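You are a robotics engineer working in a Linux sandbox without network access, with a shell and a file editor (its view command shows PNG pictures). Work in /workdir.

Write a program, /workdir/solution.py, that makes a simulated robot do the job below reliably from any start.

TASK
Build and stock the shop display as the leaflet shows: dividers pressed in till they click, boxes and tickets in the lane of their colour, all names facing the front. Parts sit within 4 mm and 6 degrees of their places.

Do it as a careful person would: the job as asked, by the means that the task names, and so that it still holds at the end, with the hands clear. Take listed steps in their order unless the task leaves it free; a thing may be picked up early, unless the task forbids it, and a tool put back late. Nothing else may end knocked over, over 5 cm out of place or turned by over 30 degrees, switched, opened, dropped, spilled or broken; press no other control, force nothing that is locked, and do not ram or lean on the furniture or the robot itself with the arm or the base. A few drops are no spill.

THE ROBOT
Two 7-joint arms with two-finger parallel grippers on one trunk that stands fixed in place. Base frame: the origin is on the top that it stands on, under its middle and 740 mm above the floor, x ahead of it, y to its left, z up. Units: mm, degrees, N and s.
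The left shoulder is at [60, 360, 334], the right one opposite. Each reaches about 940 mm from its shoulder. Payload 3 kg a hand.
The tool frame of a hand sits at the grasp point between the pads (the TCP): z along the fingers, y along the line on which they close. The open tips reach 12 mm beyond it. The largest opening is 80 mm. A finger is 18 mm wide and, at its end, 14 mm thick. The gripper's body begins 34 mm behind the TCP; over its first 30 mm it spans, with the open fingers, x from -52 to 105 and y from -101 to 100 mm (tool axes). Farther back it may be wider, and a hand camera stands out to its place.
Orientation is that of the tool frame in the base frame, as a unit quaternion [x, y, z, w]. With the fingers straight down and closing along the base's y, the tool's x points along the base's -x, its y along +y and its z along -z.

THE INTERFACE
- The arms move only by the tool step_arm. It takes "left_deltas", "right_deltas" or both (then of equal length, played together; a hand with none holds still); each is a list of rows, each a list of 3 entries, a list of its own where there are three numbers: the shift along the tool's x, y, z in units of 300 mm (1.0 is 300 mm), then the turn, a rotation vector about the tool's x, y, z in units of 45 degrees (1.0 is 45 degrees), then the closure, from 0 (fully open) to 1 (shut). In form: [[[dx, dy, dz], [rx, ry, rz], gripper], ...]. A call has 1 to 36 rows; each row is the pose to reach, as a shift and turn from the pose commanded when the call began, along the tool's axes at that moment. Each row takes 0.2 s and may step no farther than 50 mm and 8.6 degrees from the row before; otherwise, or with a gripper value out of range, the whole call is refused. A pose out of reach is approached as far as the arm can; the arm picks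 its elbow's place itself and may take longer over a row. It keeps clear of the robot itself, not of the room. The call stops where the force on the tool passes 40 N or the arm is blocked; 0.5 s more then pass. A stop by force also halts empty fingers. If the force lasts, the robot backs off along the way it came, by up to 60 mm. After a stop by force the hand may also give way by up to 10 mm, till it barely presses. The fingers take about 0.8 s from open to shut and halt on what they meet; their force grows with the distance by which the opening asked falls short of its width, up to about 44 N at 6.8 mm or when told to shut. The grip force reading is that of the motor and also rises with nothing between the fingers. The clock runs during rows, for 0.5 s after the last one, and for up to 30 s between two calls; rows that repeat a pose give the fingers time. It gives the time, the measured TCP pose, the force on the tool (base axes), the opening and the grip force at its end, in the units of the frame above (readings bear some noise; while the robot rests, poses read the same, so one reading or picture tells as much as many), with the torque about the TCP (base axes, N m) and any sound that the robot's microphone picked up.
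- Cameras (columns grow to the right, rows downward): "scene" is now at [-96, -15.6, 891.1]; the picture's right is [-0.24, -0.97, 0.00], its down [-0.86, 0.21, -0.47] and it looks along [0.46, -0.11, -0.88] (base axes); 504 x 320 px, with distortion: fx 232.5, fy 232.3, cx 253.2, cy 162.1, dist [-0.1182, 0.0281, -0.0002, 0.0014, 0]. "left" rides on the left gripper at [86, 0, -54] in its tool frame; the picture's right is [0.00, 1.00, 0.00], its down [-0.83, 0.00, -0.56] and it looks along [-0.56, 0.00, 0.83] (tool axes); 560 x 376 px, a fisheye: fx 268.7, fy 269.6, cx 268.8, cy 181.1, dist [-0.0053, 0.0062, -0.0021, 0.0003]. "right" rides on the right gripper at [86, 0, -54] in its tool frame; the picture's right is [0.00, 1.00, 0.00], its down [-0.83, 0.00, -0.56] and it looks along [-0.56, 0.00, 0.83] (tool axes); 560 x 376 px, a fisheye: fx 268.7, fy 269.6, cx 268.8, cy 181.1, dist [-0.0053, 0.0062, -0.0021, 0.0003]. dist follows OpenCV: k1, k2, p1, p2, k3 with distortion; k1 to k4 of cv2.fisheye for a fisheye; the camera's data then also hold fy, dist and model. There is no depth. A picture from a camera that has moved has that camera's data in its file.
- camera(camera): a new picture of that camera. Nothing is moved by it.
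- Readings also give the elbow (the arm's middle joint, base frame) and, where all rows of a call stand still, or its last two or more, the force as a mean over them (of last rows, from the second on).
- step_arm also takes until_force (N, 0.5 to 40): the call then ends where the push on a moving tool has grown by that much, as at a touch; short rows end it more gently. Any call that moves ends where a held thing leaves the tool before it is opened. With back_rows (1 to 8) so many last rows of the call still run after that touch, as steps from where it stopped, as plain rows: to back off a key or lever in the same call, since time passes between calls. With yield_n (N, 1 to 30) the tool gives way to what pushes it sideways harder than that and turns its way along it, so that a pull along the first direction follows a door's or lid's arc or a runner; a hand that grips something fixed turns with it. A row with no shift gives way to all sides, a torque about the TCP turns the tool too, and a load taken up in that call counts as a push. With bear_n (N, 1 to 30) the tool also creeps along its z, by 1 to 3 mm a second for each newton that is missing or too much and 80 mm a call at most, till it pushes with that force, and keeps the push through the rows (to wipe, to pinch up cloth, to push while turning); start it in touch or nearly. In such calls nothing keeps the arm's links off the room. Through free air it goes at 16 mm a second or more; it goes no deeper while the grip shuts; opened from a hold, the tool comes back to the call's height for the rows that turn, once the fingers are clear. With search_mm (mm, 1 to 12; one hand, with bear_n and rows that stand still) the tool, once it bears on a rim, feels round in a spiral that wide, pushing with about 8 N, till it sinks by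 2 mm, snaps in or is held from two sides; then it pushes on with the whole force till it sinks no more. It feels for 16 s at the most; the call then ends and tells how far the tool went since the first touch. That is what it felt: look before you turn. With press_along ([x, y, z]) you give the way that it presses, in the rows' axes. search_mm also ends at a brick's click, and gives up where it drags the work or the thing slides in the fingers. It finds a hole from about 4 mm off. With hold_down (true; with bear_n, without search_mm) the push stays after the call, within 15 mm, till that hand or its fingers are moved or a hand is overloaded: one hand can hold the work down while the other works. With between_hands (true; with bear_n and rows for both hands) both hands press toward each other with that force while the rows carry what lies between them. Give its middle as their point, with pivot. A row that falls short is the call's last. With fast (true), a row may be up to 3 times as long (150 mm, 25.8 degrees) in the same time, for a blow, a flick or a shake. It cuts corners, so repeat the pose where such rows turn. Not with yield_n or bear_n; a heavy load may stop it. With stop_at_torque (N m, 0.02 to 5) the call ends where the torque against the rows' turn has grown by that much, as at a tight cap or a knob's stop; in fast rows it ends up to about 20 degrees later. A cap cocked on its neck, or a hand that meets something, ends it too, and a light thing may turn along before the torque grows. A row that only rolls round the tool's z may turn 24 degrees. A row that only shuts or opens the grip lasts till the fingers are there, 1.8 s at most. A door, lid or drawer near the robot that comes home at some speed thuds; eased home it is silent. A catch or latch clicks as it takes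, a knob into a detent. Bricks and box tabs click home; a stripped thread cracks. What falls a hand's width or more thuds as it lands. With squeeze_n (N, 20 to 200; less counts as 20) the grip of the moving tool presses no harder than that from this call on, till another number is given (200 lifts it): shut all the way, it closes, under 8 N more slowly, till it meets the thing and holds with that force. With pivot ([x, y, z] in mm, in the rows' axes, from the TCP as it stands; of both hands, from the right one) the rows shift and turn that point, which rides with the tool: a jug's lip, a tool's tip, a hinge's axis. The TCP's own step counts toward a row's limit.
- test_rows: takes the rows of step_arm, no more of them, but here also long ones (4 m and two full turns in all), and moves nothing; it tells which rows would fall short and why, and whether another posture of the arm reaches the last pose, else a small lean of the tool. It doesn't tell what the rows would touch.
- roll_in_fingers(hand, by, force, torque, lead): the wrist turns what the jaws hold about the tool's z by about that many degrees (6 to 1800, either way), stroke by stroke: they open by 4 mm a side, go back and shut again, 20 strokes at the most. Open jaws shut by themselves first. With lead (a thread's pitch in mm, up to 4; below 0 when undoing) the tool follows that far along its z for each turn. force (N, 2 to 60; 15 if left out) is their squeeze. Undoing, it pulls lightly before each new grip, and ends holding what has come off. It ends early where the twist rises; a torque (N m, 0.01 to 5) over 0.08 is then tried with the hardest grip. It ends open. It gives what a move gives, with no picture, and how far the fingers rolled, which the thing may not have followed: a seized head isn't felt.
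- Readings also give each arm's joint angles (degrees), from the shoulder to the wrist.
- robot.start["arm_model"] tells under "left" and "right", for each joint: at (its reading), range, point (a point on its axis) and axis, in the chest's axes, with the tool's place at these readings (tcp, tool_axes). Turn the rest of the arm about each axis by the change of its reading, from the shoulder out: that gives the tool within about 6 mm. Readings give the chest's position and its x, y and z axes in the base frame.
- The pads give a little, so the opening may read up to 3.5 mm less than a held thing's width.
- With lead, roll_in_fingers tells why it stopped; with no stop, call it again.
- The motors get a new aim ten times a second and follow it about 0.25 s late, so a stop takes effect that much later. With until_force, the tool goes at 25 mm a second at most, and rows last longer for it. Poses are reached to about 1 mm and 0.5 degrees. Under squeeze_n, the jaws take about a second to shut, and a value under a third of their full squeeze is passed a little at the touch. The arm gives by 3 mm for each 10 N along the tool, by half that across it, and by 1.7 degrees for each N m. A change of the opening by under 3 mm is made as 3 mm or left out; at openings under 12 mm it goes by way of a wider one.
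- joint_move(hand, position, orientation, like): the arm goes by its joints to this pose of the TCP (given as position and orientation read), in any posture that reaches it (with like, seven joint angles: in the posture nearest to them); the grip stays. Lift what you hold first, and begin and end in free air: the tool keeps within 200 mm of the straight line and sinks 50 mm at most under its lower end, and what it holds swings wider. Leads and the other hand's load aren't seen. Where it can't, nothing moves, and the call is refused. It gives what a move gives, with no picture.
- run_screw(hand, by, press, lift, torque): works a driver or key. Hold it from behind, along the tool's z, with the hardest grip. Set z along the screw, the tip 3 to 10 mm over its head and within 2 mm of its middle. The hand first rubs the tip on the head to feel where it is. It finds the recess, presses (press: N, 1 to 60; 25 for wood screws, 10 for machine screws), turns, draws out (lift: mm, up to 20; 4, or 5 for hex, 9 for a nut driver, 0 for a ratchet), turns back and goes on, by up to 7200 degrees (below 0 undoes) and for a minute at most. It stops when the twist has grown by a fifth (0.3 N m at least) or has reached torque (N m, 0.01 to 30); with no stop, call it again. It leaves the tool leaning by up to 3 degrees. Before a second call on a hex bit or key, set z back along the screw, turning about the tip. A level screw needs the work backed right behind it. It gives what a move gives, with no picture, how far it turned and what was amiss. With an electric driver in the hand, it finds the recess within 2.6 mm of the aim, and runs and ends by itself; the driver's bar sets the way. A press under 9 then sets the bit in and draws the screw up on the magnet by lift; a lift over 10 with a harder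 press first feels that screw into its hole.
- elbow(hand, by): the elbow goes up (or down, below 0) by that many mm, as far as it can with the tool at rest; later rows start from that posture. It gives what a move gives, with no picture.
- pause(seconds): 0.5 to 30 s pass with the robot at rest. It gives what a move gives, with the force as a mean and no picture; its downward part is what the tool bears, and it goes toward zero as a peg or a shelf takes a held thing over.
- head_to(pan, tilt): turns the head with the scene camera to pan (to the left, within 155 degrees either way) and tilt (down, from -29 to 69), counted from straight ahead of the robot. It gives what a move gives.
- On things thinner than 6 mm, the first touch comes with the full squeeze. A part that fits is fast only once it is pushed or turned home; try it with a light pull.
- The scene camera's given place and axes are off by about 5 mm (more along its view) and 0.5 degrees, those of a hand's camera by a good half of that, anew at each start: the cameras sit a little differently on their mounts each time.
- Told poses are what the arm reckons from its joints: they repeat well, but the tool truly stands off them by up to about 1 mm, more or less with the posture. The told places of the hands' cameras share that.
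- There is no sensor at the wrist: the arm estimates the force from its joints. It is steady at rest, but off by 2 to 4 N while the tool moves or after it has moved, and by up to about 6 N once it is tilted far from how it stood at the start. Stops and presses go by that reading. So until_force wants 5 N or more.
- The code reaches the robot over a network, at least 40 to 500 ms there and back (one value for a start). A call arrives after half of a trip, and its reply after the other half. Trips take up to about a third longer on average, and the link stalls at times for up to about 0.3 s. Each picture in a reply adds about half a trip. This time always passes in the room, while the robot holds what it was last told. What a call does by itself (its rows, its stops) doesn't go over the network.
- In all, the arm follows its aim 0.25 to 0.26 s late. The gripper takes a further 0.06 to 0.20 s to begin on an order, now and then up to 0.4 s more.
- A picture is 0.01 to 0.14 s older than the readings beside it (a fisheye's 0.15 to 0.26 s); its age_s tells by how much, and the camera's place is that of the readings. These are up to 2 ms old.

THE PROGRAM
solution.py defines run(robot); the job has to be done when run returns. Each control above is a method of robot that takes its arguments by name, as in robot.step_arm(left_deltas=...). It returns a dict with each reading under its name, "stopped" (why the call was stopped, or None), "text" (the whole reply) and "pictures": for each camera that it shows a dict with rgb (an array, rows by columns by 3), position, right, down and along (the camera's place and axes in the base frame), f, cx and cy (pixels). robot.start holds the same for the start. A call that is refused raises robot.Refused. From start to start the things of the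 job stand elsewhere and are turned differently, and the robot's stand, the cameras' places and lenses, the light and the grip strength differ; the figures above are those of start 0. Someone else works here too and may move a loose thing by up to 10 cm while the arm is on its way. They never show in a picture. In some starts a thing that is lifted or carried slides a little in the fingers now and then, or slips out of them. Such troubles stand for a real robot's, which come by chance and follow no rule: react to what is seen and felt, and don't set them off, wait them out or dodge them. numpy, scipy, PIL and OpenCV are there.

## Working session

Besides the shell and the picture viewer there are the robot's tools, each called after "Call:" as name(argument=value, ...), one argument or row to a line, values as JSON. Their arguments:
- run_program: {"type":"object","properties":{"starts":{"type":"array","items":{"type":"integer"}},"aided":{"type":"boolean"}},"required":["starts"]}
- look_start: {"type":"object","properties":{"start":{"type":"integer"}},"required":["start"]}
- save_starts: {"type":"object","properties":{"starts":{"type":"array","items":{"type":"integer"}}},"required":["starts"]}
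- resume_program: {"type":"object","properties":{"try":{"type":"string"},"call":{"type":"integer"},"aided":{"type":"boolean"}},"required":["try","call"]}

Start 0 reads:
time: 0.0
left_position: [487.0, 247.8, 262.9]
left_orientation: [0.0, 1.0, 0.0, 0.0]
left_contact_force: [0.0, 0.0, 0.0]
left_moment: [0.0, 0.0, 0.0]
left_grip_width: 79.9
left_grasp_force: 0.1
left_joint angles: [-3.7, -13.6, 18.4, 144.0, 5.6, 49.0, 10.5]
left_elbow: [64.0, 333.9, 659.9]
right_position: [600.4, -210.4, 303.4]
right_orientation: [0.0, 1.0, 0.0, -0.001]
right_contact_force: [0.0, 0.0, 0.0]
right_moment: [0.0, 0.0, 0.0]
right_grip_width: 79.9
right_grasp_force: 0.0
right_joint angles: [10.5, 3.8, 5.0, 118.1, -0.4, 58.1, 15.8]
right_elbow: [160.0, -333.9, 644.2]
chest position: [0.1, 0.0, 334.0]
chest axes: [[1.0, 0.0, 0.0], [0.0, 1.0, 0.0], [0.0, 0.0, 1.0]]
head pan, tilt: [-13.7, 62.1]
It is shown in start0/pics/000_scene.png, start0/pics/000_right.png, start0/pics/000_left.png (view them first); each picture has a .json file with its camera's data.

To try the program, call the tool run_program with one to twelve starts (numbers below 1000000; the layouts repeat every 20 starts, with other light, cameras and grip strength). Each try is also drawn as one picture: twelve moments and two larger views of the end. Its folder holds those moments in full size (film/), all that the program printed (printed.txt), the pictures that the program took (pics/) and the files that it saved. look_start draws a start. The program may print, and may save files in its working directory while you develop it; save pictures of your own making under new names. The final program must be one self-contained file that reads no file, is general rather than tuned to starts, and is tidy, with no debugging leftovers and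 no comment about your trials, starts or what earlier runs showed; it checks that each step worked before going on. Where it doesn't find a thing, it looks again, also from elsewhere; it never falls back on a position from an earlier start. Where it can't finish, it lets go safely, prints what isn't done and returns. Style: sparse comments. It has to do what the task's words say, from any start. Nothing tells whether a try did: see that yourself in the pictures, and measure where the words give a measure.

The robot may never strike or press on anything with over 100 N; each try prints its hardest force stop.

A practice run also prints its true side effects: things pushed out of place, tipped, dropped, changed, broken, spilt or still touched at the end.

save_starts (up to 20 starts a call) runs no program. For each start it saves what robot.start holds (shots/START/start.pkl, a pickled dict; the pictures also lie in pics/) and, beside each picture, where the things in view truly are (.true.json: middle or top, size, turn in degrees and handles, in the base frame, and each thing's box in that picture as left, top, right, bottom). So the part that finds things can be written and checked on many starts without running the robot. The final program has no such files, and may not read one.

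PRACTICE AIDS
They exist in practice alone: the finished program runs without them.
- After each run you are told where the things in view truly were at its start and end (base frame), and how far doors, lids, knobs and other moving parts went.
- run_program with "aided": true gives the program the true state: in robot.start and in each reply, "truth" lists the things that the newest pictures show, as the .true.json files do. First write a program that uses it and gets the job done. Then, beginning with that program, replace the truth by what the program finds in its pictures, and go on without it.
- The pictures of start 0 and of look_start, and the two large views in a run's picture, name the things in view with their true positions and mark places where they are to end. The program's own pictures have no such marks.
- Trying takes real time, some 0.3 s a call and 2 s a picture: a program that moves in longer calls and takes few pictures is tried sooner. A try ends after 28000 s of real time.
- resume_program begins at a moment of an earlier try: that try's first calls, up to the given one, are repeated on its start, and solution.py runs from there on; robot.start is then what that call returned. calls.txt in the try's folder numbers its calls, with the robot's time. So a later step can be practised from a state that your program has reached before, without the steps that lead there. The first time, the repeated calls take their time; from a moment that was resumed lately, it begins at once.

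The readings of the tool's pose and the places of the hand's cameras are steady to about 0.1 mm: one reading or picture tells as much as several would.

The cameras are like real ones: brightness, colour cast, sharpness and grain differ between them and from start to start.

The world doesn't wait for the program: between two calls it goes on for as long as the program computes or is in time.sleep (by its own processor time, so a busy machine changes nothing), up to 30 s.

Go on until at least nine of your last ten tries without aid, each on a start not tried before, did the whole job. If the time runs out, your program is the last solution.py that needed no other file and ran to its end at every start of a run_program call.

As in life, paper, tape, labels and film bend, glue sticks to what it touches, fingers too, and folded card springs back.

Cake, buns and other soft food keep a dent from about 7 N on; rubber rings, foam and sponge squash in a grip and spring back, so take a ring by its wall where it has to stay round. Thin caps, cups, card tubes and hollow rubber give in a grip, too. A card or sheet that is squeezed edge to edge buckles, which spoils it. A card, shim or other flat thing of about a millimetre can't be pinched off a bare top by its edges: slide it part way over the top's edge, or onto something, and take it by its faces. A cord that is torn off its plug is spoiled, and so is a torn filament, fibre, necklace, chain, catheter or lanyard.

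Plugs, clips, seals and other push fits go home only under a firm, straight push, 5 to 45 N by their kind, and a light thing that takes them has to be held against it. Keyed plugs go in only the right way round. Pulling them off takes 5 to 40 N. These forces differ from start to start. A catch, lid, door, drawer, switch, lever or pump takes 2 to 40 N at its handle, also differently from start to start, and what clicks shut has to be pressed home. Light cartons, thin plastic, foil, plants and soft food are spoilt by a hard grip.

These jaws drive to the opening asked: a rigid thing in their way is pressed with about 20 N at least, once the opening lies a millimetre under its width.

```bash
cd /workdir; ls -laR . | head -50; cat start0/pics/*.json; nproc; free -g
```

```text
.:
total 16
drwxr-xr-x  4 agent agent 4096 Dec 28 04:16 .
drwxr-xr-x 22 root  root  4096 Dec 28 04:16 ..
drwxr-xr-x  2 agent agent 4096 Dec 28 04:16 pics
drwxr-xr-x  3 agent agent 4096 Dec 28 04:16 start0

./pics:
total 8
drwxr-xr-x 2 agent agent 4096 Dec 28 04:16 .
drwxr-xr-x 4 agent agent 4096 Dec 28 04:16 ..

./start0:
total 12
drwxr-xr-x 3 agent agent 4096 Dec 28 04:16 .
drwxr-xr-x 4 agent agent 4096 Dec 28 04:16 ..
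drwxr-xr-x 2 agent agent 4096 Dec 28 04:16 pics

./start0/pics:
total 824
drwxr-xr-x 2 agent agent   4096 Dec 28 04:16 .
drwxr-xr-x 3 agent agent   4096 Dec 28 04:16 ..
-rw-r--r-- 1 agent agent    268 Jan  1  1970 000_left.json
-rw-r--r-- 1 agent agent 294568 Jan  1  1970 000_left.png
-rw-r--r-- 1 agent agent    270 Jan  1  1970 000_right.json
-rw-r--r-- 1 agent agent 295424 Jan  1  1970 000_right.png
-rw-r--r-- 1 agent agent    274 Jan  1  1970 000_scene.json
-rw-r--r-- 1 agent agent 227650 Jan  1  1970 000_scene.png
{"position": [400.4, 247.6, 317.5], "right": [0.001, 1.0, 0.0004], "down": [0.8263, -0.001, 0.5632], "along": [0.5632, -0.0002, -0.8264], "f": 268.7, "cx": 268.8, "cy": 181.1, "fy": 269.6, "dist": [-0.0053, 0.0062, -0.0021, 0.0003], "model": "fisheye", "age_s": 0.182}{"position": [514.6, -210.6, 358.1], "right": [0.0002, 1.0, 0.0002], "down": [0.8273, -0.0002, 0.5618], "along": [0.5618, 0.0001, -0.8273], "f": 268.7, "cx": 268.8, "cy": 181.1, "fy": 269.6, "dist": [-0.0053, 0.0062, -0.0021, 0.0003], "model": "fisheye", "age_s": 0.203}{"position": [-96.0, -15.6, 891.1], "right": [-0.2366, -0.9716, 0.0], "down": [-0.8583, 0.209, -0.4686], "along": [0.4553, -0.1109, -0.8834], "f": 232.5, "cx": 253.2, "cy": 162.1, "fy": 232.3, "dist": [-0.1182, 0.0281, -0.0002, 0.0014, 0], "model": "radial", "age_s": 0.093}2
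               total        used        free      shared  buff/cache   available
Mem:               3           0           3           0           0           3
Swap:              0           0           0
```

View /workdir/start0/pics/000_scene.png

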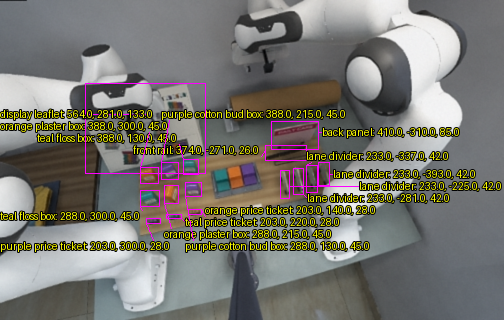

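View /workdir/start0/pics/000_right.png

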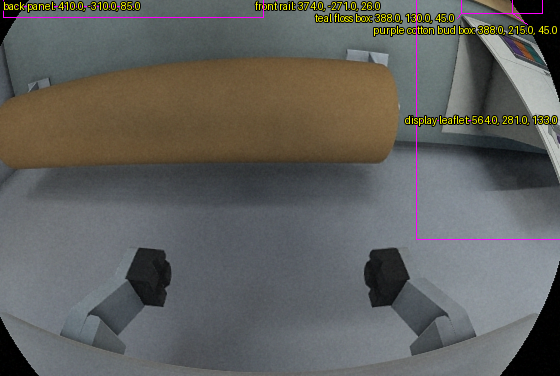

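View /workdir/start0/pics/000_left.png

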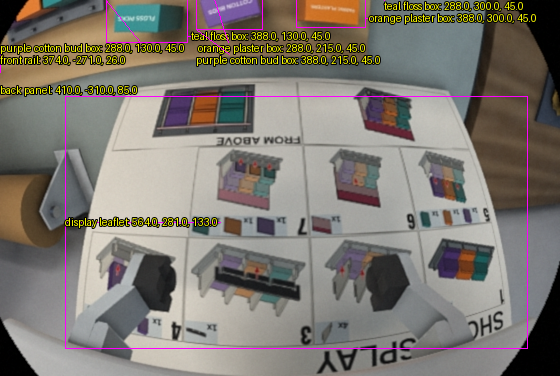

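Call:
save_starts(
  starts=[0,1,2,3,4,5,6,7,8,9,10,11,12,13,14,15,16,17,18,19],
)

```text
shots/0: start.pkl, pics/000_scene.true.json, pics/000_right.true.json, pics/000_left.true.json
shots/1: start.pkl, pics/000_scene.true.json, pics/000_right.true.json, pics/000_left.true.json
shots/2: start.pkl, pics/000_scene.true.json, pics/000_right.true.json, pics/000_left.true.json
shots/3: start.pkl, pics/000_scene.true.json, pics/000_right.true.json, pics/000_left.true.json
shots/4: start.pkl, pics/000_scene.true.json, pics/000_right.true.json, pics/000_left.true.json
shots/5: start.pkl, pics/000_scene.true.json, pics/000_right.true.json, pics/000_left.true.json
shots/6: start.pkl, pics/000_scene.true.json, pics/000_right.true.json, pics/000_left.true.json
shots/7: start.pkl, pics/000_scene.true.json, pics/000_right.true.json, pics/000_left.true.json
shots/8: start.pkl, pics/000_scene.true.json, pics/000_right.true.json, pics/000_left.true.json
shots/9: start.pkl, pics/000_scene.true.json, pics/000_right.true.json, pics/000_left.true.json
shots/10: start.pkl, pics/000_scene.true.json, pics/000_right.true.json, pics/000_left.true.json
shots/11: start.pkl, pics/000_scene.true.json, pics/000_right.true.json, pics/000_left.true.json
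shots/12: start.pkl, pics/000_scene.true.json, pics/000_right.true.json, pics/000_left.true.json
shots/13: start.pkl, pics/000_scene.true.json, pics/000_right.true.json, pics/000_left.true.json
shots/14: start.pkl, pics/000_scene.true.json, pics/000_right.true.json, pics/000_left.true.json
shots/15: start.pkl, pics/000_scene.true.json, pics/000_right.true.json, pics/000_left.true.json
shots/16: start.pkl, pics/000_scene.true.json, pics/000_right.true.json, pics/000_left.true.json
shots/17: start.pkl, pics/000_scene.true.json, pics/000_right.true.json, pics/000_left.true.json
shots/18: start.pkl, pics/000_scene.true.json, pics/000_right.true.json, pics/000_left.true.json
shots/19: start.pkl, pics/000_scene.true.json, pics/000_right.true.json, pics/000_left.true.json
```

Call:
look_start(
  start=1,
)

```text
time: 0.0
left_position: [544.9, 343.2, 337.6]
left_orientation: [-0.001, 1.0, 0.0, 0.0]
left_contact_force: [0.0, 0.0, 0.0]
left_moment: [0.0, 0.0, 0.0]
left_grip_width: 80.0
left_grasp_force: 0.0
left_joint angles: [1.3, -10.8, 0.6, 130.0, 0.1, 60.8, 1.9]
left_elbow: [82.0, 358.9, 660.0]
right_position: [568.7, -214.4, 334.1]
right_orientation: [-0.001, 1.0, 0.0, 0.0]
right_contact_force: [0.0, 0.0, 0.0]
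right_moment: [0.0, 0.0, 0.0]
right_grip_width: 80.0
right_grasp_force: 0.0
right_joint angles: [9.9, -3.2, 6.0, 122.0, 0.4, 61.2, 15.6]
right_elbow: [122.0, -340.0, 653.9]
chest position: [-0.0, 0.2, 334.0]
chest axes: [[1.0, 0.0004, 0.0], [-0.0004, 1.0, 0.0], [0.0, 0.0, 1.0]]
head pan, tilt: [5.7, 64.8]
pictures: runs/002_start1/pics/000_scene.png, runs/002_start1/pics/000_right.png, runs/002_start1/pics/000_left.png
```

```bash
cd /workdir; ls -R shots/0 runs; cat shots/0/pics/000_scene.true.json; python3 -c "
import pickle
s=pickle.load(open('shots/0/start.pkl','rb'))
for k,v in s.items():
    if k=='pictures':
        for kk,vv in v.items(): print(kk,{a:(b if a!='rgb' else b.shape) for a,b in vv.items()})
    else: print(k,v)
"; python3 -V; python3 -c "import cv2,scipy,numpy;print(cv2.__version__,scipy.__version__,numpy.__version__)"; pip list 2>/dev/null
```

```text
runs:
002_start1

runs/002_start1:
pics

runs/002_start1/pics:
000_left.json
000_left.png
000_right.json
000_right.png
000_scene.json
000_scene.png

shots/0:
pics
start.pkl

shots/0/pics:
000_left.json
000_left.png
000_left.true.json
000_right.json
000_right.png
000_right.true.json
000_scene.json
000_scene.png
000_scene.true.json
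{"time_s": 0.0, "things": [{"name": "front rail", "centre": [374.0, -271.0, 26.0], "size": [182.0, 11.0, 34.0], "yaw": 94.0, "tilt": 0, "foot_top_z": [9.0, 43.0], "box": [265, 145, 306, 160]}, {"name": "back panel", "centre": [410.0, -310.0, 85.0], "size": [182.0, 4.0, 152.0], "yaw": -90.0, "tilt": 4, "foot_top_z": [9.0, 161.0], "box": [271, 121, 318, 149]}, {"name": "teal floss box", "centre": [288.0, 300.0, 45.0], "size": [46.0, 26.0, 72.0], "yaw": -84.0, "tilt": 0, "foot_top_z": [9.0, 81.0], "box": [140, 190, 159, 206]}, {"name": "teal floss box", "centre": [388.0, 130.0, 45.0], "size": [46.0, 26.0, 72.0], "yaw": -100.0, "tilt": 0, "foot_top_z": [9.0, 81.0], "box": [183, 159, 198, 174]}, {"name": "teal price ticket", "centre": [203.0, 220.0, 28.0], "size": [40.0, 3.0, 38.0], "yaw": -90.0, "tilt": 0, "foot_top_z": [9.0, 47.0], "box": [166, 214, 181, 218]}, {"name": "orange plaster box", "centre": [288.0, 215.0, 45.0], "size": [46.0, 26.0, 72.0], "yaw": -20.0, "tilt": 0, "foot_top_z": [9.0, 81.0], "box": [164, 185, 178, 203]}, {"name": "orange plaster box", "centre": [388.0, 300.0, 45.0], "size": [46.0, 26.0, 72.0], "yaw": -90.0, "tilt": 0, "foot_top_z": [9.0, 81.0], "box": [140, 167, 158, 183]}, {"name": "orange price ticket", "centre": [203.0, 140.0, 28.0], "size": [40.0, 3.0, 38.0], "yaw": -90.0, "tilt": 0, "foot_top_z": [9.0, 47.0], "box": [188, 209, 201, 214]}, {"name": "purple cotton bud box", "centre": [288.0, 130.0, 45.0], "size": [46.0, 26.0, 72.0], "yaw": -98.0, "tilt": 0, "foot_top_z": [9.0, 81.0], "box": [185, 182, 201, 196]}, {"name": "purple cotton bud box", "centre": [388.0, 215.0, 45.0], "size": [46.0, 26.0, 72.0], "yaw": -76.0, "tilt": 0, "foot_top_z": [9.0, 81.0], "box": [161, 162, 178, 179]}, {"name": "purple price ticket", "centre": [203.0, 300.0, 28.0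], "size": [40.0, 3.0, 38.0], "yaw": -90.0, "tilt": 0, "foot_top_z": [9.0, 47.0], "box": [146, 218, 160, 223]}, {"name": "lane divider", "centre": [233.0, -225.0, 42.0], "size": [4.0, 104.0, 66.0], "yaw": -90.0, "tilt": 0, "foot_top_z": [9.0, 75.0], "box": [280, 170, 289, 198]}, {"name": "lane divider", "centre": [233.0, -281.0, 42.0], "size": [4.0, 104.0, 66.0], "yaw": -90.0, "tilt": 0, "foot_top_z": [9.0, 75.0], "box": [293, 168, 303, 194]}, {"name": "lane divider", "centre": [233.0, -337.0, 42.0], "size": [4.0, 104.0, 66.0], "yaw": -90.0, "tilt": 0, "foot_top_z": [9.0, 75.0], "box": [306, 165, 317, 192]}, {"name": "lane divider", "centre": [233.0, -393.0, 42.0], "size": [4.0, 104.0, 66.0], "yaw": -90.0, "tilt": 0, "foot_top_z": [9.0, 75.0], "box": [318, 162, 329, 185]}, {"name": "display leaflet", "centre": [564.0, 281.0, 133.0], "size": [420.0, 193.0, 265.0], "yaw": -89.0, "tilt": 0, "foot_top_z": [0.0, 265.0], "box": [85, 83, 205, 173]}]}stopped None
text time: 0.0
left_position: [487.0, 247.8, 262.9]
left_orientation: [0.0, 1.0, 0.0, 0.0]
left_contact_force: [0.0, 0.0, 0.0]
left_moment: [0.0, 0.0, 0.0]
left_grip_width: 79.9
left_grasp_force: 0.1
left_joint angles: [-3.7, -13.6, 18.4, 144.0, 5.6, 49.0, 10.5]
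left_elbow: [64.0, 333.9, 659.9]
right_position: [600.4, -210.4, 303.4]
right_orientation: [0.0, 1.0, 0.0, -0.001]
right_contact_force: [0.0, 0.0, 0.0]
right_moment: [0.0, 0.0, 0.0]
right_grip_width: 79.9
right_grasp_force: 0.0
right_joint angles: [10.5, 3.8, 5.0, 118.1, -0.4, 58.1, 15.8]
right_elbow: [160.0, -333.9, 644.2]
chest position: [0.1, 0.0, 334.0]
chest axes: [[1.0, 0.0, 0.0], [0.0, 1.0, 0.0], [0.0, 0.0, 1.0]]
head pan, tilt: [-13.7, 62.1]
time 0.0
left_position [487.0, 247.8, 262.9]
left_orientation [0.0, 1.0, 0.0, 0.0]
left_contact_force [0.0, 0.0, 0.0]
left_moment [0.0, 0.0, 0.0]
left_grip_width 79.9
left_grasp_force 0.1
left_joint angles [-3.7, -13.6, 18.4, 144.0, 5.6, 49.0, 10.5]
left_elbow [64.0, 333.9, 659.9]
right_position [600.4, -210.4, 303.4]
right_orientation [0.0, 1.0, 0.0, -0.001]
right_contact_force [0.0, 0.0, 0.0]
right_moment [0.0, 0.0, 0.0]
right_grip_width 79.9
right_grasp_force 0.0
right_joint angles [10.5, 3.8, 5.0, 118.1, -0.4, 58.1, 15.8]
right_elbow [160.0, -333.9, 644.2]
chest position [0.1, 0.0, 334.0]
chest axes [[1.0, 0.0, 0.0], [0.0, 1.0, 0.0], [0.0, 0.0, 1.0]]
head pan, tilt [-13.7, 62.1]
scene {'position': array([-96. , -15.6, 891.1]), 'right': array([-0.2366, -0.9716,  0.    ]), 'down': array([-0.8583,  0.209 , -0.4686]), 'along': array([ 0.4553, -0.1109, -0.8834]), 'f': 232.5, 'cx': 253.2, 'cy': 162.1, 'fy': 232.3, 'dist': array([-0.1182,  0.0281, -0.0002,  0.0014,  0.    ]), 'model': 'radial', 'age_s': 0.093, 'rgb': (320, 504, 3)}
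right {'position': array([ 514.6, -210.6,  358.1]), 'right': array([2.e-04, 1.e+00, 2.e-04]), 'down': array([ 8.273e-01, -2.000e-04,  5.618e-01]), 'along': array([ 5.618e-01,  1.000e-04, -8.273e-01]), 'f': 268.7, 'cx': 268.8, 'cy': 181.1, 'fy': 269.6, 'dist': array([-0.0053,  0.0062, -0.0021,  0.0003]), 'model': 'fisheye', 'age_s': 0.203, 'rgb': (376, 560, 3)}
left {'position': array([400.4, 247.6, 317.5]), 'right': array([1.e-03, 1.e+00, 4.e-04]), 'down': array([ 0.8263, -0.001 ,  0.5632]), 'along': array([ 5.632e-01, -2.000e-04, -8.264e-01]), 'f': 268.7, 'cx': 268.8, 'cy': 181.1, 'fy': 269.6, 'dist': array([-0.0053,  0.0062, -0.0021,  0.0003]), 'model': 'fisheye', 'age_s': 0.182, 'rgb': (376, 560, 3)}
arm_model {'left': {'at': [-3.73, -13.55, 18.36, 143.99, 5.58, 48.99, 10.46], 'range': [[-164.0, 164.0], [-99.0, 99.0], [-164.0, 164.0], [6.0, 174.0], [-164.0, 164.0], [-33.0, 179.0], [-209.0, 119.0]], 'point': [[60.0, 360.0, 0.0], [60.0, 360.0, 0.0], [-13.9, 355.2, 307.2], [63.8, 334.2, 325.6], [400.3, 263.8, 135.8], [400.3, 263.8, 135.8], [486.9, 247.8, 28.8]], 'axis': [[0.0, 0.0, -1.0], [-0.065, 0.9979, 0.0], [0.2338, 0.0152, -0.9722], [0.2439, 0.967, 0.0738], [-0.7425, 0.1372, 0.6557], [0.182, 0.9833, 0.0003], [-0.0007, -0.0002, 1.0]], 'slides': [False, False, False, False, False, False, False], 'tcp': [487.0, 247.8, -71.2], 'tool_axes': [[-1.0, 0.0006, -0.0007], [0.0006, 1.0, 0.0002], [0.0007, 0.0002, -1.0]]}, 'right': {'at': [10.52, 3.84, 5.05, 118.13, -0.4, 58.1, 15.76], 'range': [[-164.0, 164.0], [-99.0, 99.0], [-164.0, 164.0], [6.0, 174.0], [-164.0, 164.0], [-33.0, 179.0], [-209.0, 119.0]], 'point': [[60.0, -360.0, 0.0], [60.0, -360.0, 0.0], [80.8, -356.1, 315.3], [160.1, -334.0, 309.8], [515.8, -234.2, 176.6], [515.8, -234.2, 176.6], [600.4, -210.3, 69.5]], 'axis':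 [[0.0, 0.0, 1.0], [-0.1826, 0.9832, 0.0], [0.0658, 0.0122, 0.9978], [-0.2682, 0.9633, 0.0059], [0.8165, 0.2306, -0.5292], [-0.2718, 0.9624, 0.0], [-0.001, -0.0002, -1.0]], 'slides': [False, False, False, False, False, False, False], 'tcp': [600.3, -210.3, -30.5], 'tool_axes': [[-1.0, -0.0001, 0.001], [-0.0001, 1.0, -0.0002], [-0.001, -0.0002, -1.0]]}}
Python 3.13.15
4.12.0 1.16.1 2.3.5
```

View /workdir/runs/002_start1/pics/000_scene.png

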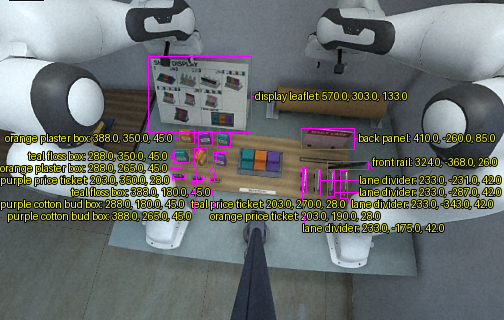

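```bash
cd /workdir; cat > tab.py <<'E'
import json,pickle
for s in range(20):
    st=pickle.load(open(f'shots/{s}/start.pkl','rb'))
    T={}
    for c in ['scene','left','right']:
        for t in json.load(open(f'shots/{s}/pics/000_{c}.true.json'))['things']:
            T[(t['name'],tuple(t['centre']))]=t
    print('---',s,st['left_position'],st['right_position'],st['head pan, tilt'],st['pictures']['scene']['position'],st['pictures']['scene']['f'],st['pictures']['left']['f'],st['chest position'])
    for k,t in sorted(T.items()):
        print('   ',t['name'],t['centre'],t['size'],t['yaw'],t['tilt'],t['foot_top_z'], {a:b for a,b in t.items() if a not in('name','centre','size','yaw','tilt','foot_top_z','box')} or '')
E
python3 tab.py | head -150
python3 -c "
from PIL import Image
for part in range(2):
  W=Image.new('RGB',(504*3,320*4))
  for i in range(10):
    W.paste(Image.open(f'shots/{part*10+i}/pics/000_scene.png'),(504*(i%3),320*(i//3)))
  W.save(f'pics/all{part}.png')
"
```

```text
--- 0 [487.0, 247.8, 262.9] [600.4, -210.4, 303.4] [-13.7, 62.1] [-96.  -15.6 891.1] 232.5 268.7 [0.1, 0.0, 334.0]
    back panel [410.0, -310.0, 85.0] [182.0, 4.0, 152.0] -90.0 4 [9.0, 161.0] 
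    display leaflet [564.0, 281.0, 133.0] [420.0, 193.0, 265.0] -89.0 0 [0.0, 265.0] 
    front rail [374.0, -271.0, 26.0] [182.0, 11.0, 34.0] 94.0 0 [9.0, 43.0] 
    lane divider [233.0, -393.0, 42.0] [4.0, 104.0, 66.0] -90.0 0 [9.0, 75.0] 
    lane divider [233.0, -337.0, 42.0] [4.0, 104.0, 66.0] -90.0 0 [9.0, 75.0] 
    lane divider [233.0, -281.0, 42.0] [4.0, 104.0, 66.0] -90.0 0 [9.0, 75.0] 
    lane divider [233.0, -225.0, 42.0] [4.0, 104.0, 66.0] -90.0 0 [9.0, 75.0] 
    orange plaster box [288.0, 215.0, 45.0] [46.0, 26.0, 72.0] -20.0 0 [9.0, 81.0] 
    orange plaster box [388.0, 300.0, 45.0] [46.0, 26.0, 72.0] -90.0 0 [9.0, 81.0] 
    orange price ticket [203.0, 140.0, 28.0] [40.0, 3.0, 38.0] -90.0 0 [9.0, 47.0] 
    purple cotton bud box [288.0, 130.0, 45.0] [46.0, 26.0, 72.0] -98.0 0 [9.0, 81.0] 
    purple cotton bud box [388.0, 215.0, 45.0] [46.0, 26.0, 72.0] -76.0 0 [9.0, 81.0] 
    purple price ticket [203.0, 300.0, 28.0] [40.0, 3.0, 38.0] -90.0 0 [9.0, 47.0] 
    teal floss box [288.0, 300.0, 45.0] [46.0, 26.0, 72.0] -84.0 0 [9.0, 81.0] 
    teal floss box [388.0, 130.0, 45.0] [46.0, 26.0, 72.0] -100.0 0 [9.0, 81.0] 
    teal price ticket [203.0, 220.0, 28.0] [40.0, 3.0, 38.0] -90.0 0 [9.0, 47.0] 
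--- 1 [544.9, 343.2, 337.6] [568.7, -214.4, 334.1] [5.7, 64.8] [-97.9   6.1 888. ] 220.3 268.7 [-0.0, 0.2, 334.0]
    back panel [410.0, -260.0, 85.0] [182.0, 4.0, 152.0] -90.0 4 [9.0, 161.0] 
    display leaflet [570.0, 303.0, 133.0] [420.0, 193.0, 265.0] -91.0 0 [0.0, 265.0] 
    front rail [324.0, -368.0, 26.0] [182.0, 11.0, 34.0] 103.0 0 [9.0, 43.0] 
    lane divider [233.0, -343.0, 42.0] [4.0, 104.0, 66.0] -90.0 0 [9.0, 75.0] 
    lane divider [233.0, -287.0, 42.0] [4.0, 104.0, 66.0] -90.0 0 [9.0, 75.0] 
    lane divider [233.0, -231.0, 42.0] [4.0, 104.0, 66.0] -90.0 0 [9.0, 75.0] 
    lane divider [233.0, -175.0, 42.0] [4.0, 104.0, 66.0] -90.0 0 [9.0, 75.0] 
    orange plaster box [288.0, 265.0, 45.0] [46.0, 26.0, 72.0] -20.0 0 [9.0, 81.0] 
    orange plaster box [388.0, 350.0, 45.0] [46.0, 26.0, 72.0] -90.0 0 [9.0, 81.0] 
    orange price ticket [203.0, 190.0, 28.0] [40.0, 3.0, 38.0] -90.0 0 [9.0, 47.0] 
    purple cotton bud box [288.0, 180.0, 45.0] [46.0, 26.0, 72.0] -98.0 0 [9.0, 81.0] 
    purple cotton bud box [388.0, 265.0, 45.0] [46.0, 26.0, 72.0] -76.0 0 [9.0, 81.0] 
    purple price ticket [203.0, 350.0, 28.0] [40.0, 3.0, 38.0] -90.0 0 [9.0, 47.0] 
    teal floss box [288.0, 350.0, 45.0] [46.0, 26.0, 72.0] -84.0 0 [9.0, 81.0] 
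    teal floss box [388.0, 180.0, 45.0] [46.0, 26.0, 72.0] -100.0 0 [9.0, 81.0] 
    teal price ticket [203.0, 270.0, 28.0] [40.0, 3.0, 38.0] -90.0 0 [9.0, 47.0] 
--- 2 [563.1, 320.2, 331.8] [592.7, -122.2, 354.8] [-11.9, 62.8] [-96.4 -13.4 890.2] 228.8 268.7 [0.0, 0.0, 333.9]
    back panel [410.0, -310.0, 85.0] [182.0, 4.0, 152.0] -90.0 4 [9.0, 161.0] 
    display leaflet [567.0, 263.0, 133.0] [420.0, 193.0, 265.0] -92.0 0 [0.0, 265.0] 
    front rail [466.0, -70.0, 11.0] [182.0, 11.0, 34.0] -76.0 98 [0.0, 22.0] 
    lane divider [233.0, -393.0, 42.0] [4.0, 104.0, 66.0] -90.0 0 [9.0, 75.0] 
    lane divider [233.0, -337.0, 42.0] [4.0, 104.0, 66.0] -90.0 0 [9.0, 75.0] 
    lane divider [233.0, -281.0, 42.0] [4.0, 104.0, 66.0] -90.0 0 [9.0, 75.0] 
    lane divider [233.0, -225.0, 42.0] [4.0, 104.0, 66.0] -90.0 0 [9.0, 75.0] 
    orange plaster box [288.0, 215.0, 45.0] [46.0, 26.0, 72.0] -20.0 0 [9.0, 81.0] 
    orange plaster box [388.0, 300.0, 45.0] [46.0, 26.0, 72.0] -90.0 0 [9.0, 81.0] 
    orange price ticket [203.0, 140.0, 28.0] [40.0, 3.0, 38.0] -90.0 0 [9.0, 47.0] 
    purple cotton bud box [291.0, 154.0, 45.0] [46.0, 26.0, 72.0] 110.0 0 [9.0, 81.0] 
    purple cotton bud box [407.0, 209.0, 45.0] [46.0, 26.0, 72.0] 73.0 0 [9.0, 81.0] 
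    purple price ticket [203.0, 300.0, 28.0] [40.0, 3.0, 38.0] -90.0 0 [9.0, 47.0] 
    teal floss box [288.0, 300.0, 45.0] [46.0, 26.0, 72.0] -84.0 0 [9.0, 81.0] 
    teal floss box [388.0, 130.0, 45.0] [46.0, 26.0, 72.0] -100.0 0 [9.0, 81.0] 
    teal price ticket [203.0, 220.0, 28.0] [40.0, 3.0, 38.0] -90.0 0 [9.0, 47.0] 
--- 3 [483.6, 239.3, 283.1] [492.1, -175.6, 311.3] [-9.6, 63.0] [-96.2 -10.9 890. ] 269.3 268.7 [0.1, -0.1, 334.1]
    back panel [411.0, -360.0, 85.0] [182.0, 4.0, 152.0] -90.0 3 [9.0, 161.0] 
    display leaflet [562.0, 253.0, 133.0] [420.0, 193.0, 265.0] -89.0 0 [0.0, 265.0] 
    front rail [399.0, -146.0, 26.0] [182.0, 11.0, 34.0] 93.0 0 [9.0, 43.0] 
    lane divider [233.0, -443.0, 42.0] [4.0, 104.0, 66.0] -90.0 0 [9.0, 75.0] 
    lane divider [233.0, -387.0, 42.0] [4.0, 104.0, 66.0] -90.0 0 [9.0, 75.0] 
    lane divider [233.0, -331.0, 42.0] [4.0, 104.0, 66.0] -90.0 0 [9.0, 75.0] 
    lane divider [233.0, -275.0, 42.0] [4.0, 104.0, 66.0] -90.0 0 [9.0, 75.0] 
    orange plaster box [288.0, 165.0, 45.0] [46.0, 26.0, 72.0] -20.0 0 [9.0, 81.0] 
    orange plaster box [388.0, 250.0, 45.0] [46.0, 26.0, 72.0] -90.0 0 [9.0, 81.0] 
    orange price ticket [203.0, 90.0, 28.0] [40.0, 3.0, 38.0] -90.0 0 [9.0, 47.0] 
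    purple cotton bud box [288.0, 80.0, 45.0] [46.0, 26.0, 72.0] -98.0 0 [9.0, 81.0] 
    purple cotton bud box [408.0, 177.0, 45.0] [46.0, 26.0, 72.0] 172.0 0 [9.0, 81.0] 
    purple price ticket [203.0, 250.0, 28.0] [40.0, 3.0, 38.0] -90.0 0 [9.0, 47.0] 
    teal floss box [288.0, 250.0, 45.0] [46.0, 26.0, 72.0] -84.0 0 [9.0, 81.0] 
    teal floss box [388.0, 80.0, 45.0] [46.0, 26.0, 72.0] -100.0 0 [9.0, 81.0] 
    teal price ticket [203.0, 170.0, 28.0] [40.0, 3.0, 38.0] -90.0 0 [9.0, 47.0] 
--- 4 [446.1, 277.6, 354.4] [570.2, -179.0, 358.6] [-6.3, 61.7] [-94.   -7.3 891.5] 243.5 268.7 [0.0, -0.0, 334.1]
    back panel [460.0, -260.0, 85.0] [182.0, 4.0, 152.0] -90.0 4 [9.0, 161.0] 
    display leaflet [623.0, 340.0, 133.0] [420.0, 193.0, 265.0] -90.0 0 [0.0, 265.0] 
    front rail [434.0, -260.0, 26.0] [182.0, 11.0, 34.0] -96.0 0 [9.0, 43.0] 
    lane divider [283.0, -343.0, 42.0] [4.0, 104.0, 66.0] -90.0 0 [9.0, 75.0] 
    lane divider [283.0, -287.0, 42.0] [4.0, 104.0, 66.0] -90.0 0 [9.0, 75.0] 
    lane divider [283.0, -231.0, 42.0] [4.0, 104.0, 66.0] -90.0 0 [9.0, 75.0] 
    lane divider [283.0, -175.0, 42.0] [4.0, 104.0, 66.0] -90.0 0 [9.0, 75.0] 
    orange plaster box [338.0, 265.0, 45.0] [46.0, 26.0, 72.0] -20.0 0 [9.0, 81.0] 
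    orange plaster box [455.0, 331.0, 45.0] [46.0, 26.0, 72.0] 96.0 0 [9.0, 81.0] 
    orange price ticket [253.0, 190.0, 28.0] [40.0, 3.0, 38.0] -90.0 0 [9.0, 47.0] 
    purple cotton bud box [338.0, 180.0, 45.0] [46.0, 26.0, 72.0] -98.0 0 [9.0, 81.0] 
    purple cotton bud box [438.0, 265.0, 45.0] [46.0, 26.0, 72.0] -76.0 0 [9.0, 81.0] 
    purple price ticket [253.0, 350.0, 28.0] [40.0, 3.0, 38.0] -90.0 0 [9.0, 47.0] 
    teal floss box [338.0, 350.0, 45.0] [46.0, 26.0, 72.0] -84.0 0 [9.0, 81.0] 
    teal floss box [438.0, 180.0, 45.0] [46.0, 26.0, 72.0] -100.0 0 [9.0, 81.0] 
    teal price ticket [253.0, 270.0, 28.0] [40.0, 3.0, 38.0] -90.0 0 [9.0, 47.0] 
--- 5 [615.4, 280.5, 289.6] [521.4, -181.3, 352.5] [3.1, 65.6] [-98.7   3.4 887.1] 263.9 268.7 [-0.1, -0.0, 334.0]
    back panel [411.0, -310.0, 85.0] [182.0, 4.0, 152.0] -90.0 3 [9.0, 161.0] 
    display leaflet [559.0, 288.0, 133.0] [420.0, 193.0, 265.0] -89.0 0 [0.0, 265.0] 
    front rail [376.0, -248.0, 26.0] [182.0, 11.0, 34.0] -82.0 0 [9.0, 43.0] 
    lane divider [233.0, -393.0, 42.0] [4.0, 104.0, 66.0] -90.0 0 [9.0, 75.0] 
    lane divider [233.0, -337.0, 42.0] [4.0, 104.0, 66.0] -90.0 0 [9.0, 75.0] 
    lane divider [233.0, -281.0, 42.0] [4.0, 104.0, 66.0] -90.0 0 [9.0, 75.0] 
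    lane divider [233.0, -225.0, 42.0] [4.0, 104.0, 66.0] -90.0 0 [9.0, 75.0] 
    orange plaster box [288.0, 215.0, 45.0] [46.0, 26.0, 72.0] -20.0 0 [9.0, 81.0] 
    orange plaster box [388.0, 300.0, 45.0] [46.0, 26.0, 72.0] -90.0 0 [9.0, 81.0] 
    orange price ticket [203.0, 140.0, 28.0] [40.0, 3.0, 38.0] -90.0 0 [9.0, 47.0] 
    purple cotton bud box [288.0, 130.0, 45.0] [46.0, 26.0, 72.0] -98.0 0 [9.0, 81.0] 
    purple cotton bud box [388.0, 215.0, 45.0] [46.0, 26.0, 72.0] -76.0 0 [9.0, 81.0] 
    purple price ticket [203.0, 300.0, 28.0] [40.0, 3.0, 38.0] -90.0 0 [9.0, 47.0] 
    teal floss box [288.0, 300.0, 45.0] [46.0, 26.0, 72.0] -84.0 0 [9.0, 81.0] 
    teal floss box [368.0, 143.0, 45.0] [46.0, 26.0, 72.0] -80.0 0 [9.0, 81.0] 
    teal price ticket [203.0, 220.0, 28.0] [40.0, 3.0, 38.0] -90.0 0 [9.0, 47.0] 
--- 6 [499.7, 124.9, 366.0] [440.2, -269.5, 341.8] [-13.7, 61.3] [-95.  -15.9 892. ] 296.4 268.7 [0.0, -0.0, 333.9]
    back panel [460.0, -360.0, 85.0] [182.0, 4.0, 152.0] -90.0 4 [9.0, 161.0] 
    display leaflet [608.0, 233.0, 133.0] [420.0, 193.0, 265.0] -90.0 0 [0.0, 265.0] 
    front rail [390.0, -360.0, 26.0] [182.0, 11.0, 34.0] -90.0 0 [9.0, 43.0] 
    lane divider [283.0, -443.0, 42.0] [4.0, 104.0, 66.0] -90.0 0 [9.0, 75.0] 
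    lane divider [283.0, -387.0, 42.0] [4.0, 104.0, 66.0] -90.0 0 [9.0, 75.0] 
    lane divider [283.0, -331.0, 42.0] [4.0, 104.0, 66.0] -90.0 0 [9.0, 75.0] 
    lane divider [283.0, -275.0, 42.0] [4.0, 104.0, 66.0] -90.0 0 [9.0, 75.0] 
    orange plaster box [348.0, 154.0, 45.0] [46.0, 26.0, 72.0] -66.0 0 [9.0, 81.0] 
    orange plaster box [457.0, 241.0, 45.0] [46.0, 26.0, 72.0] -95.0 0 [9.0, 81.0] 
    orange price ticket [253.0, 90.0, 28.0] [40.0, 3.0, 38.0] -90.0 0 [9.0, 47.0] 
    purple cotton bud box [338.0, 80.0, 45.0] [46.0, 26.0, 72.0] -98.0 0 [9.0, 81.0] 
    purple cotton bud box [438.0, 165.0, 45.0] [46.0, 26.0, 72.0] -76.0 0 [9.0, 81.0] 
    purple price ticket [253.0, 250.0, 28.0] [40.0, 3.0, 38.0] -90.0 0 [9.0, 47.0] 
    teal floss box [338.0, 250.0, 45.0] [46.0, 26.0, 72.0] -84.0 0 [9.0, 81.0] 
    teal floss box [438.0, 80.0, 45.0] [46.0, 26.0, 72.0] -100.0 0 [9.0, 81.0] 
    teal price ticket [253.0, 170.0, 28.0] [40.0, 3.0, 38.0] -90.0 0 [9.0, 47.0] 
--- 7 [515.5, 116.5, 323.0] [517.8, -452.0, 348.0] [-8.3, 62.8] [-95.7  -9.4 890.2] 256.7 268.7 [0.1, 0.3, 334.1]
    back panel [410.0, -410.0, 85.0] [182.0, 4.0, 152.0] -90.0 4 [9.0, 161.0] 
    display leaflet [566.0, 143.0, 133.0] [420.0, 193.0, 265.0] -88.0 0 [0.0, 265.0] 
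    front rail [340.0, -410.0, 26.0] [182.0, 11.0, 34.0] -90.0 0 [9.0, 43.0] 
    lane divider [233.0, -493.0, 42.0] [4.0, 104.0, 66.0] -90.0 0 [9.0, 75.0] 
    lane divider [233.0, -437.0, 42.0] [4.0, 104.0, 66.0] -90.0 0 [9.0, 75.0] 
    lane divider [233.0, -381.0, 42.0] [4.0, 104.0, 66.0] -90.0 0 [9.0, 75.0] 
    lane divider [233.0, -325.0, 42.0] [4.0, 104.0, 66.0] -90.0 0 [9.0, 75.0] 
    orange plaster box [288.0, 115.0, 45.0] [46.0, 26.0, 72.0] -20.0 0 [9.0, 81.0] 
    orange plaster box [394.0, 216.0, 45.0] [46.0, 26.0, 72.0] -131.0 0 [9.0, 81.0] 
    orange price ticket [203.0, 40.0, 28.0] [40.0, 3.0, 38.0] -90.0 0 [9.0, 47.0] 
    purple cotton bud box [288.0, 30.0, 45.0] [46.0, 26.0, 72.0] -98.0 0 [9.0, 81.0] 
    purple cotton bud box [388.0, 115.0, 45.0] [46.0, 26.0, 72.0] -76.0 0 [9.0, 81.0] 
    purple price ticket [203.0, 200.0, 28.0] [40.0, 3.0, 38.0] -90.0 0 [9.0, 47.0] 
    teal floss box [288.0, 200.0, 45.0] [46.0, 26.0, 72.0] -84.0 0 [9.0, 81.0] 
    teal floss box [388.0, 30.0, 45.0] [46.0, 26.0, 72.0] -100.0 0 [9.0, 81.0] 
    teal price ticket [203.0, 120.0, 28.0] [40.0, 3.0, 38.0] -90.0 0 [9.0, 47.0] 
--- 8 [458.1, 322.0, 317.0] [630.7, -175.1, 352.6] [-3.2, 61.0] [-92.9  -3.7 892.3] 267.1 268.7 [-0.0, -0.0, 334.0]
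    back panel [460.0, -260.0, 85.0] [182.0, 4.0, 152.0] -90.0 4 [9.0, 161.0] 
    display leaflet [615.0, 350.0, 133.0] [420.0, 193.0, 265.0] -92.0 0 [0.0, 265.0] 
    front rail [390.0, -260.0, 26.0] [182.0, 11.0, 34.0] -90.0 0 [9.0, 43.0] 
    lane divider [283.0, -343.0, 42.0] [4.0, 104.0, 66.0] -90.0 0 [9.0, 75.0] 
    lane divider [283.0, -287.0, 42.0] [4.0, 104.0, 66.0] -90.0 0 [9.0, 75.0] 
    lane divider [283.0, -231.0, 42.0] [4.0, 104.0, 66.0] -90.0 0 [9.0, 75.0] 
    lane divider [283.0, -175.0, 42.0] [4.0, 104.0, 66.0] -90.0 0 [9.0, 75.0] 
    orange plaster box [338.0, 265.0, 45.0] [46.0, 26.0, 72.0] -20.0 0 [9.0, 81.0] 
    orange plaster box [438.0, 350.0, 45.0] [46.0, 26.0, 72.0] -90.0 0 [9.0, 81.0] 
    orange price ticket [253.0, 190.0, 28.0] [40.0, 3.0, 38.0] -90.0 0 [9.0, 47.0] 
    purple cotton bud box [351.0, 182.0, 45.0] [46.0, 26.0, 72.0] 176.0 0 [9.0, 81.0] 
    purple cotton bud box [438.0, 265.0, 45.0] [46.0, 26.0, 72.0] -76.0 0 [9.0, 81.0] 
    purple price ticket [253.0, 350.0, 28.0] [40.0, 3.0, 38.0] -90.0 0 [9.0, 47.0] Traceback (most recent call last):
  File "/workdir/tab.py", line 10, in <module>
    print('   ',t['name'],t['centre'],t['size'],t['yaw'],t['tilt'],t['foot_top_z'], {a:b for a,b in t.items() if a not in('name','centre','size','yaw','tilt','foot_top_z','box')} or '')
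    ~~~~~^^^^^^^^^^^^^^^^^^^^^^^^^^^^^^^^^^^^^^^^^^^^^^^^^^^^^^^^^^^^^^^^^^^^^^^^^^^^^^^^^^^^^^^^^^^^^^^^^^^^^^^^^^^^^^^^^^^^^^^^^^^^^^^^^^^^^^^^^^^^^^^^^^^^^^^^^^^^^^^^^^^^^^^^^^^^^^^^
BrokenPipeError: [Errno 32] Broken pipe
```

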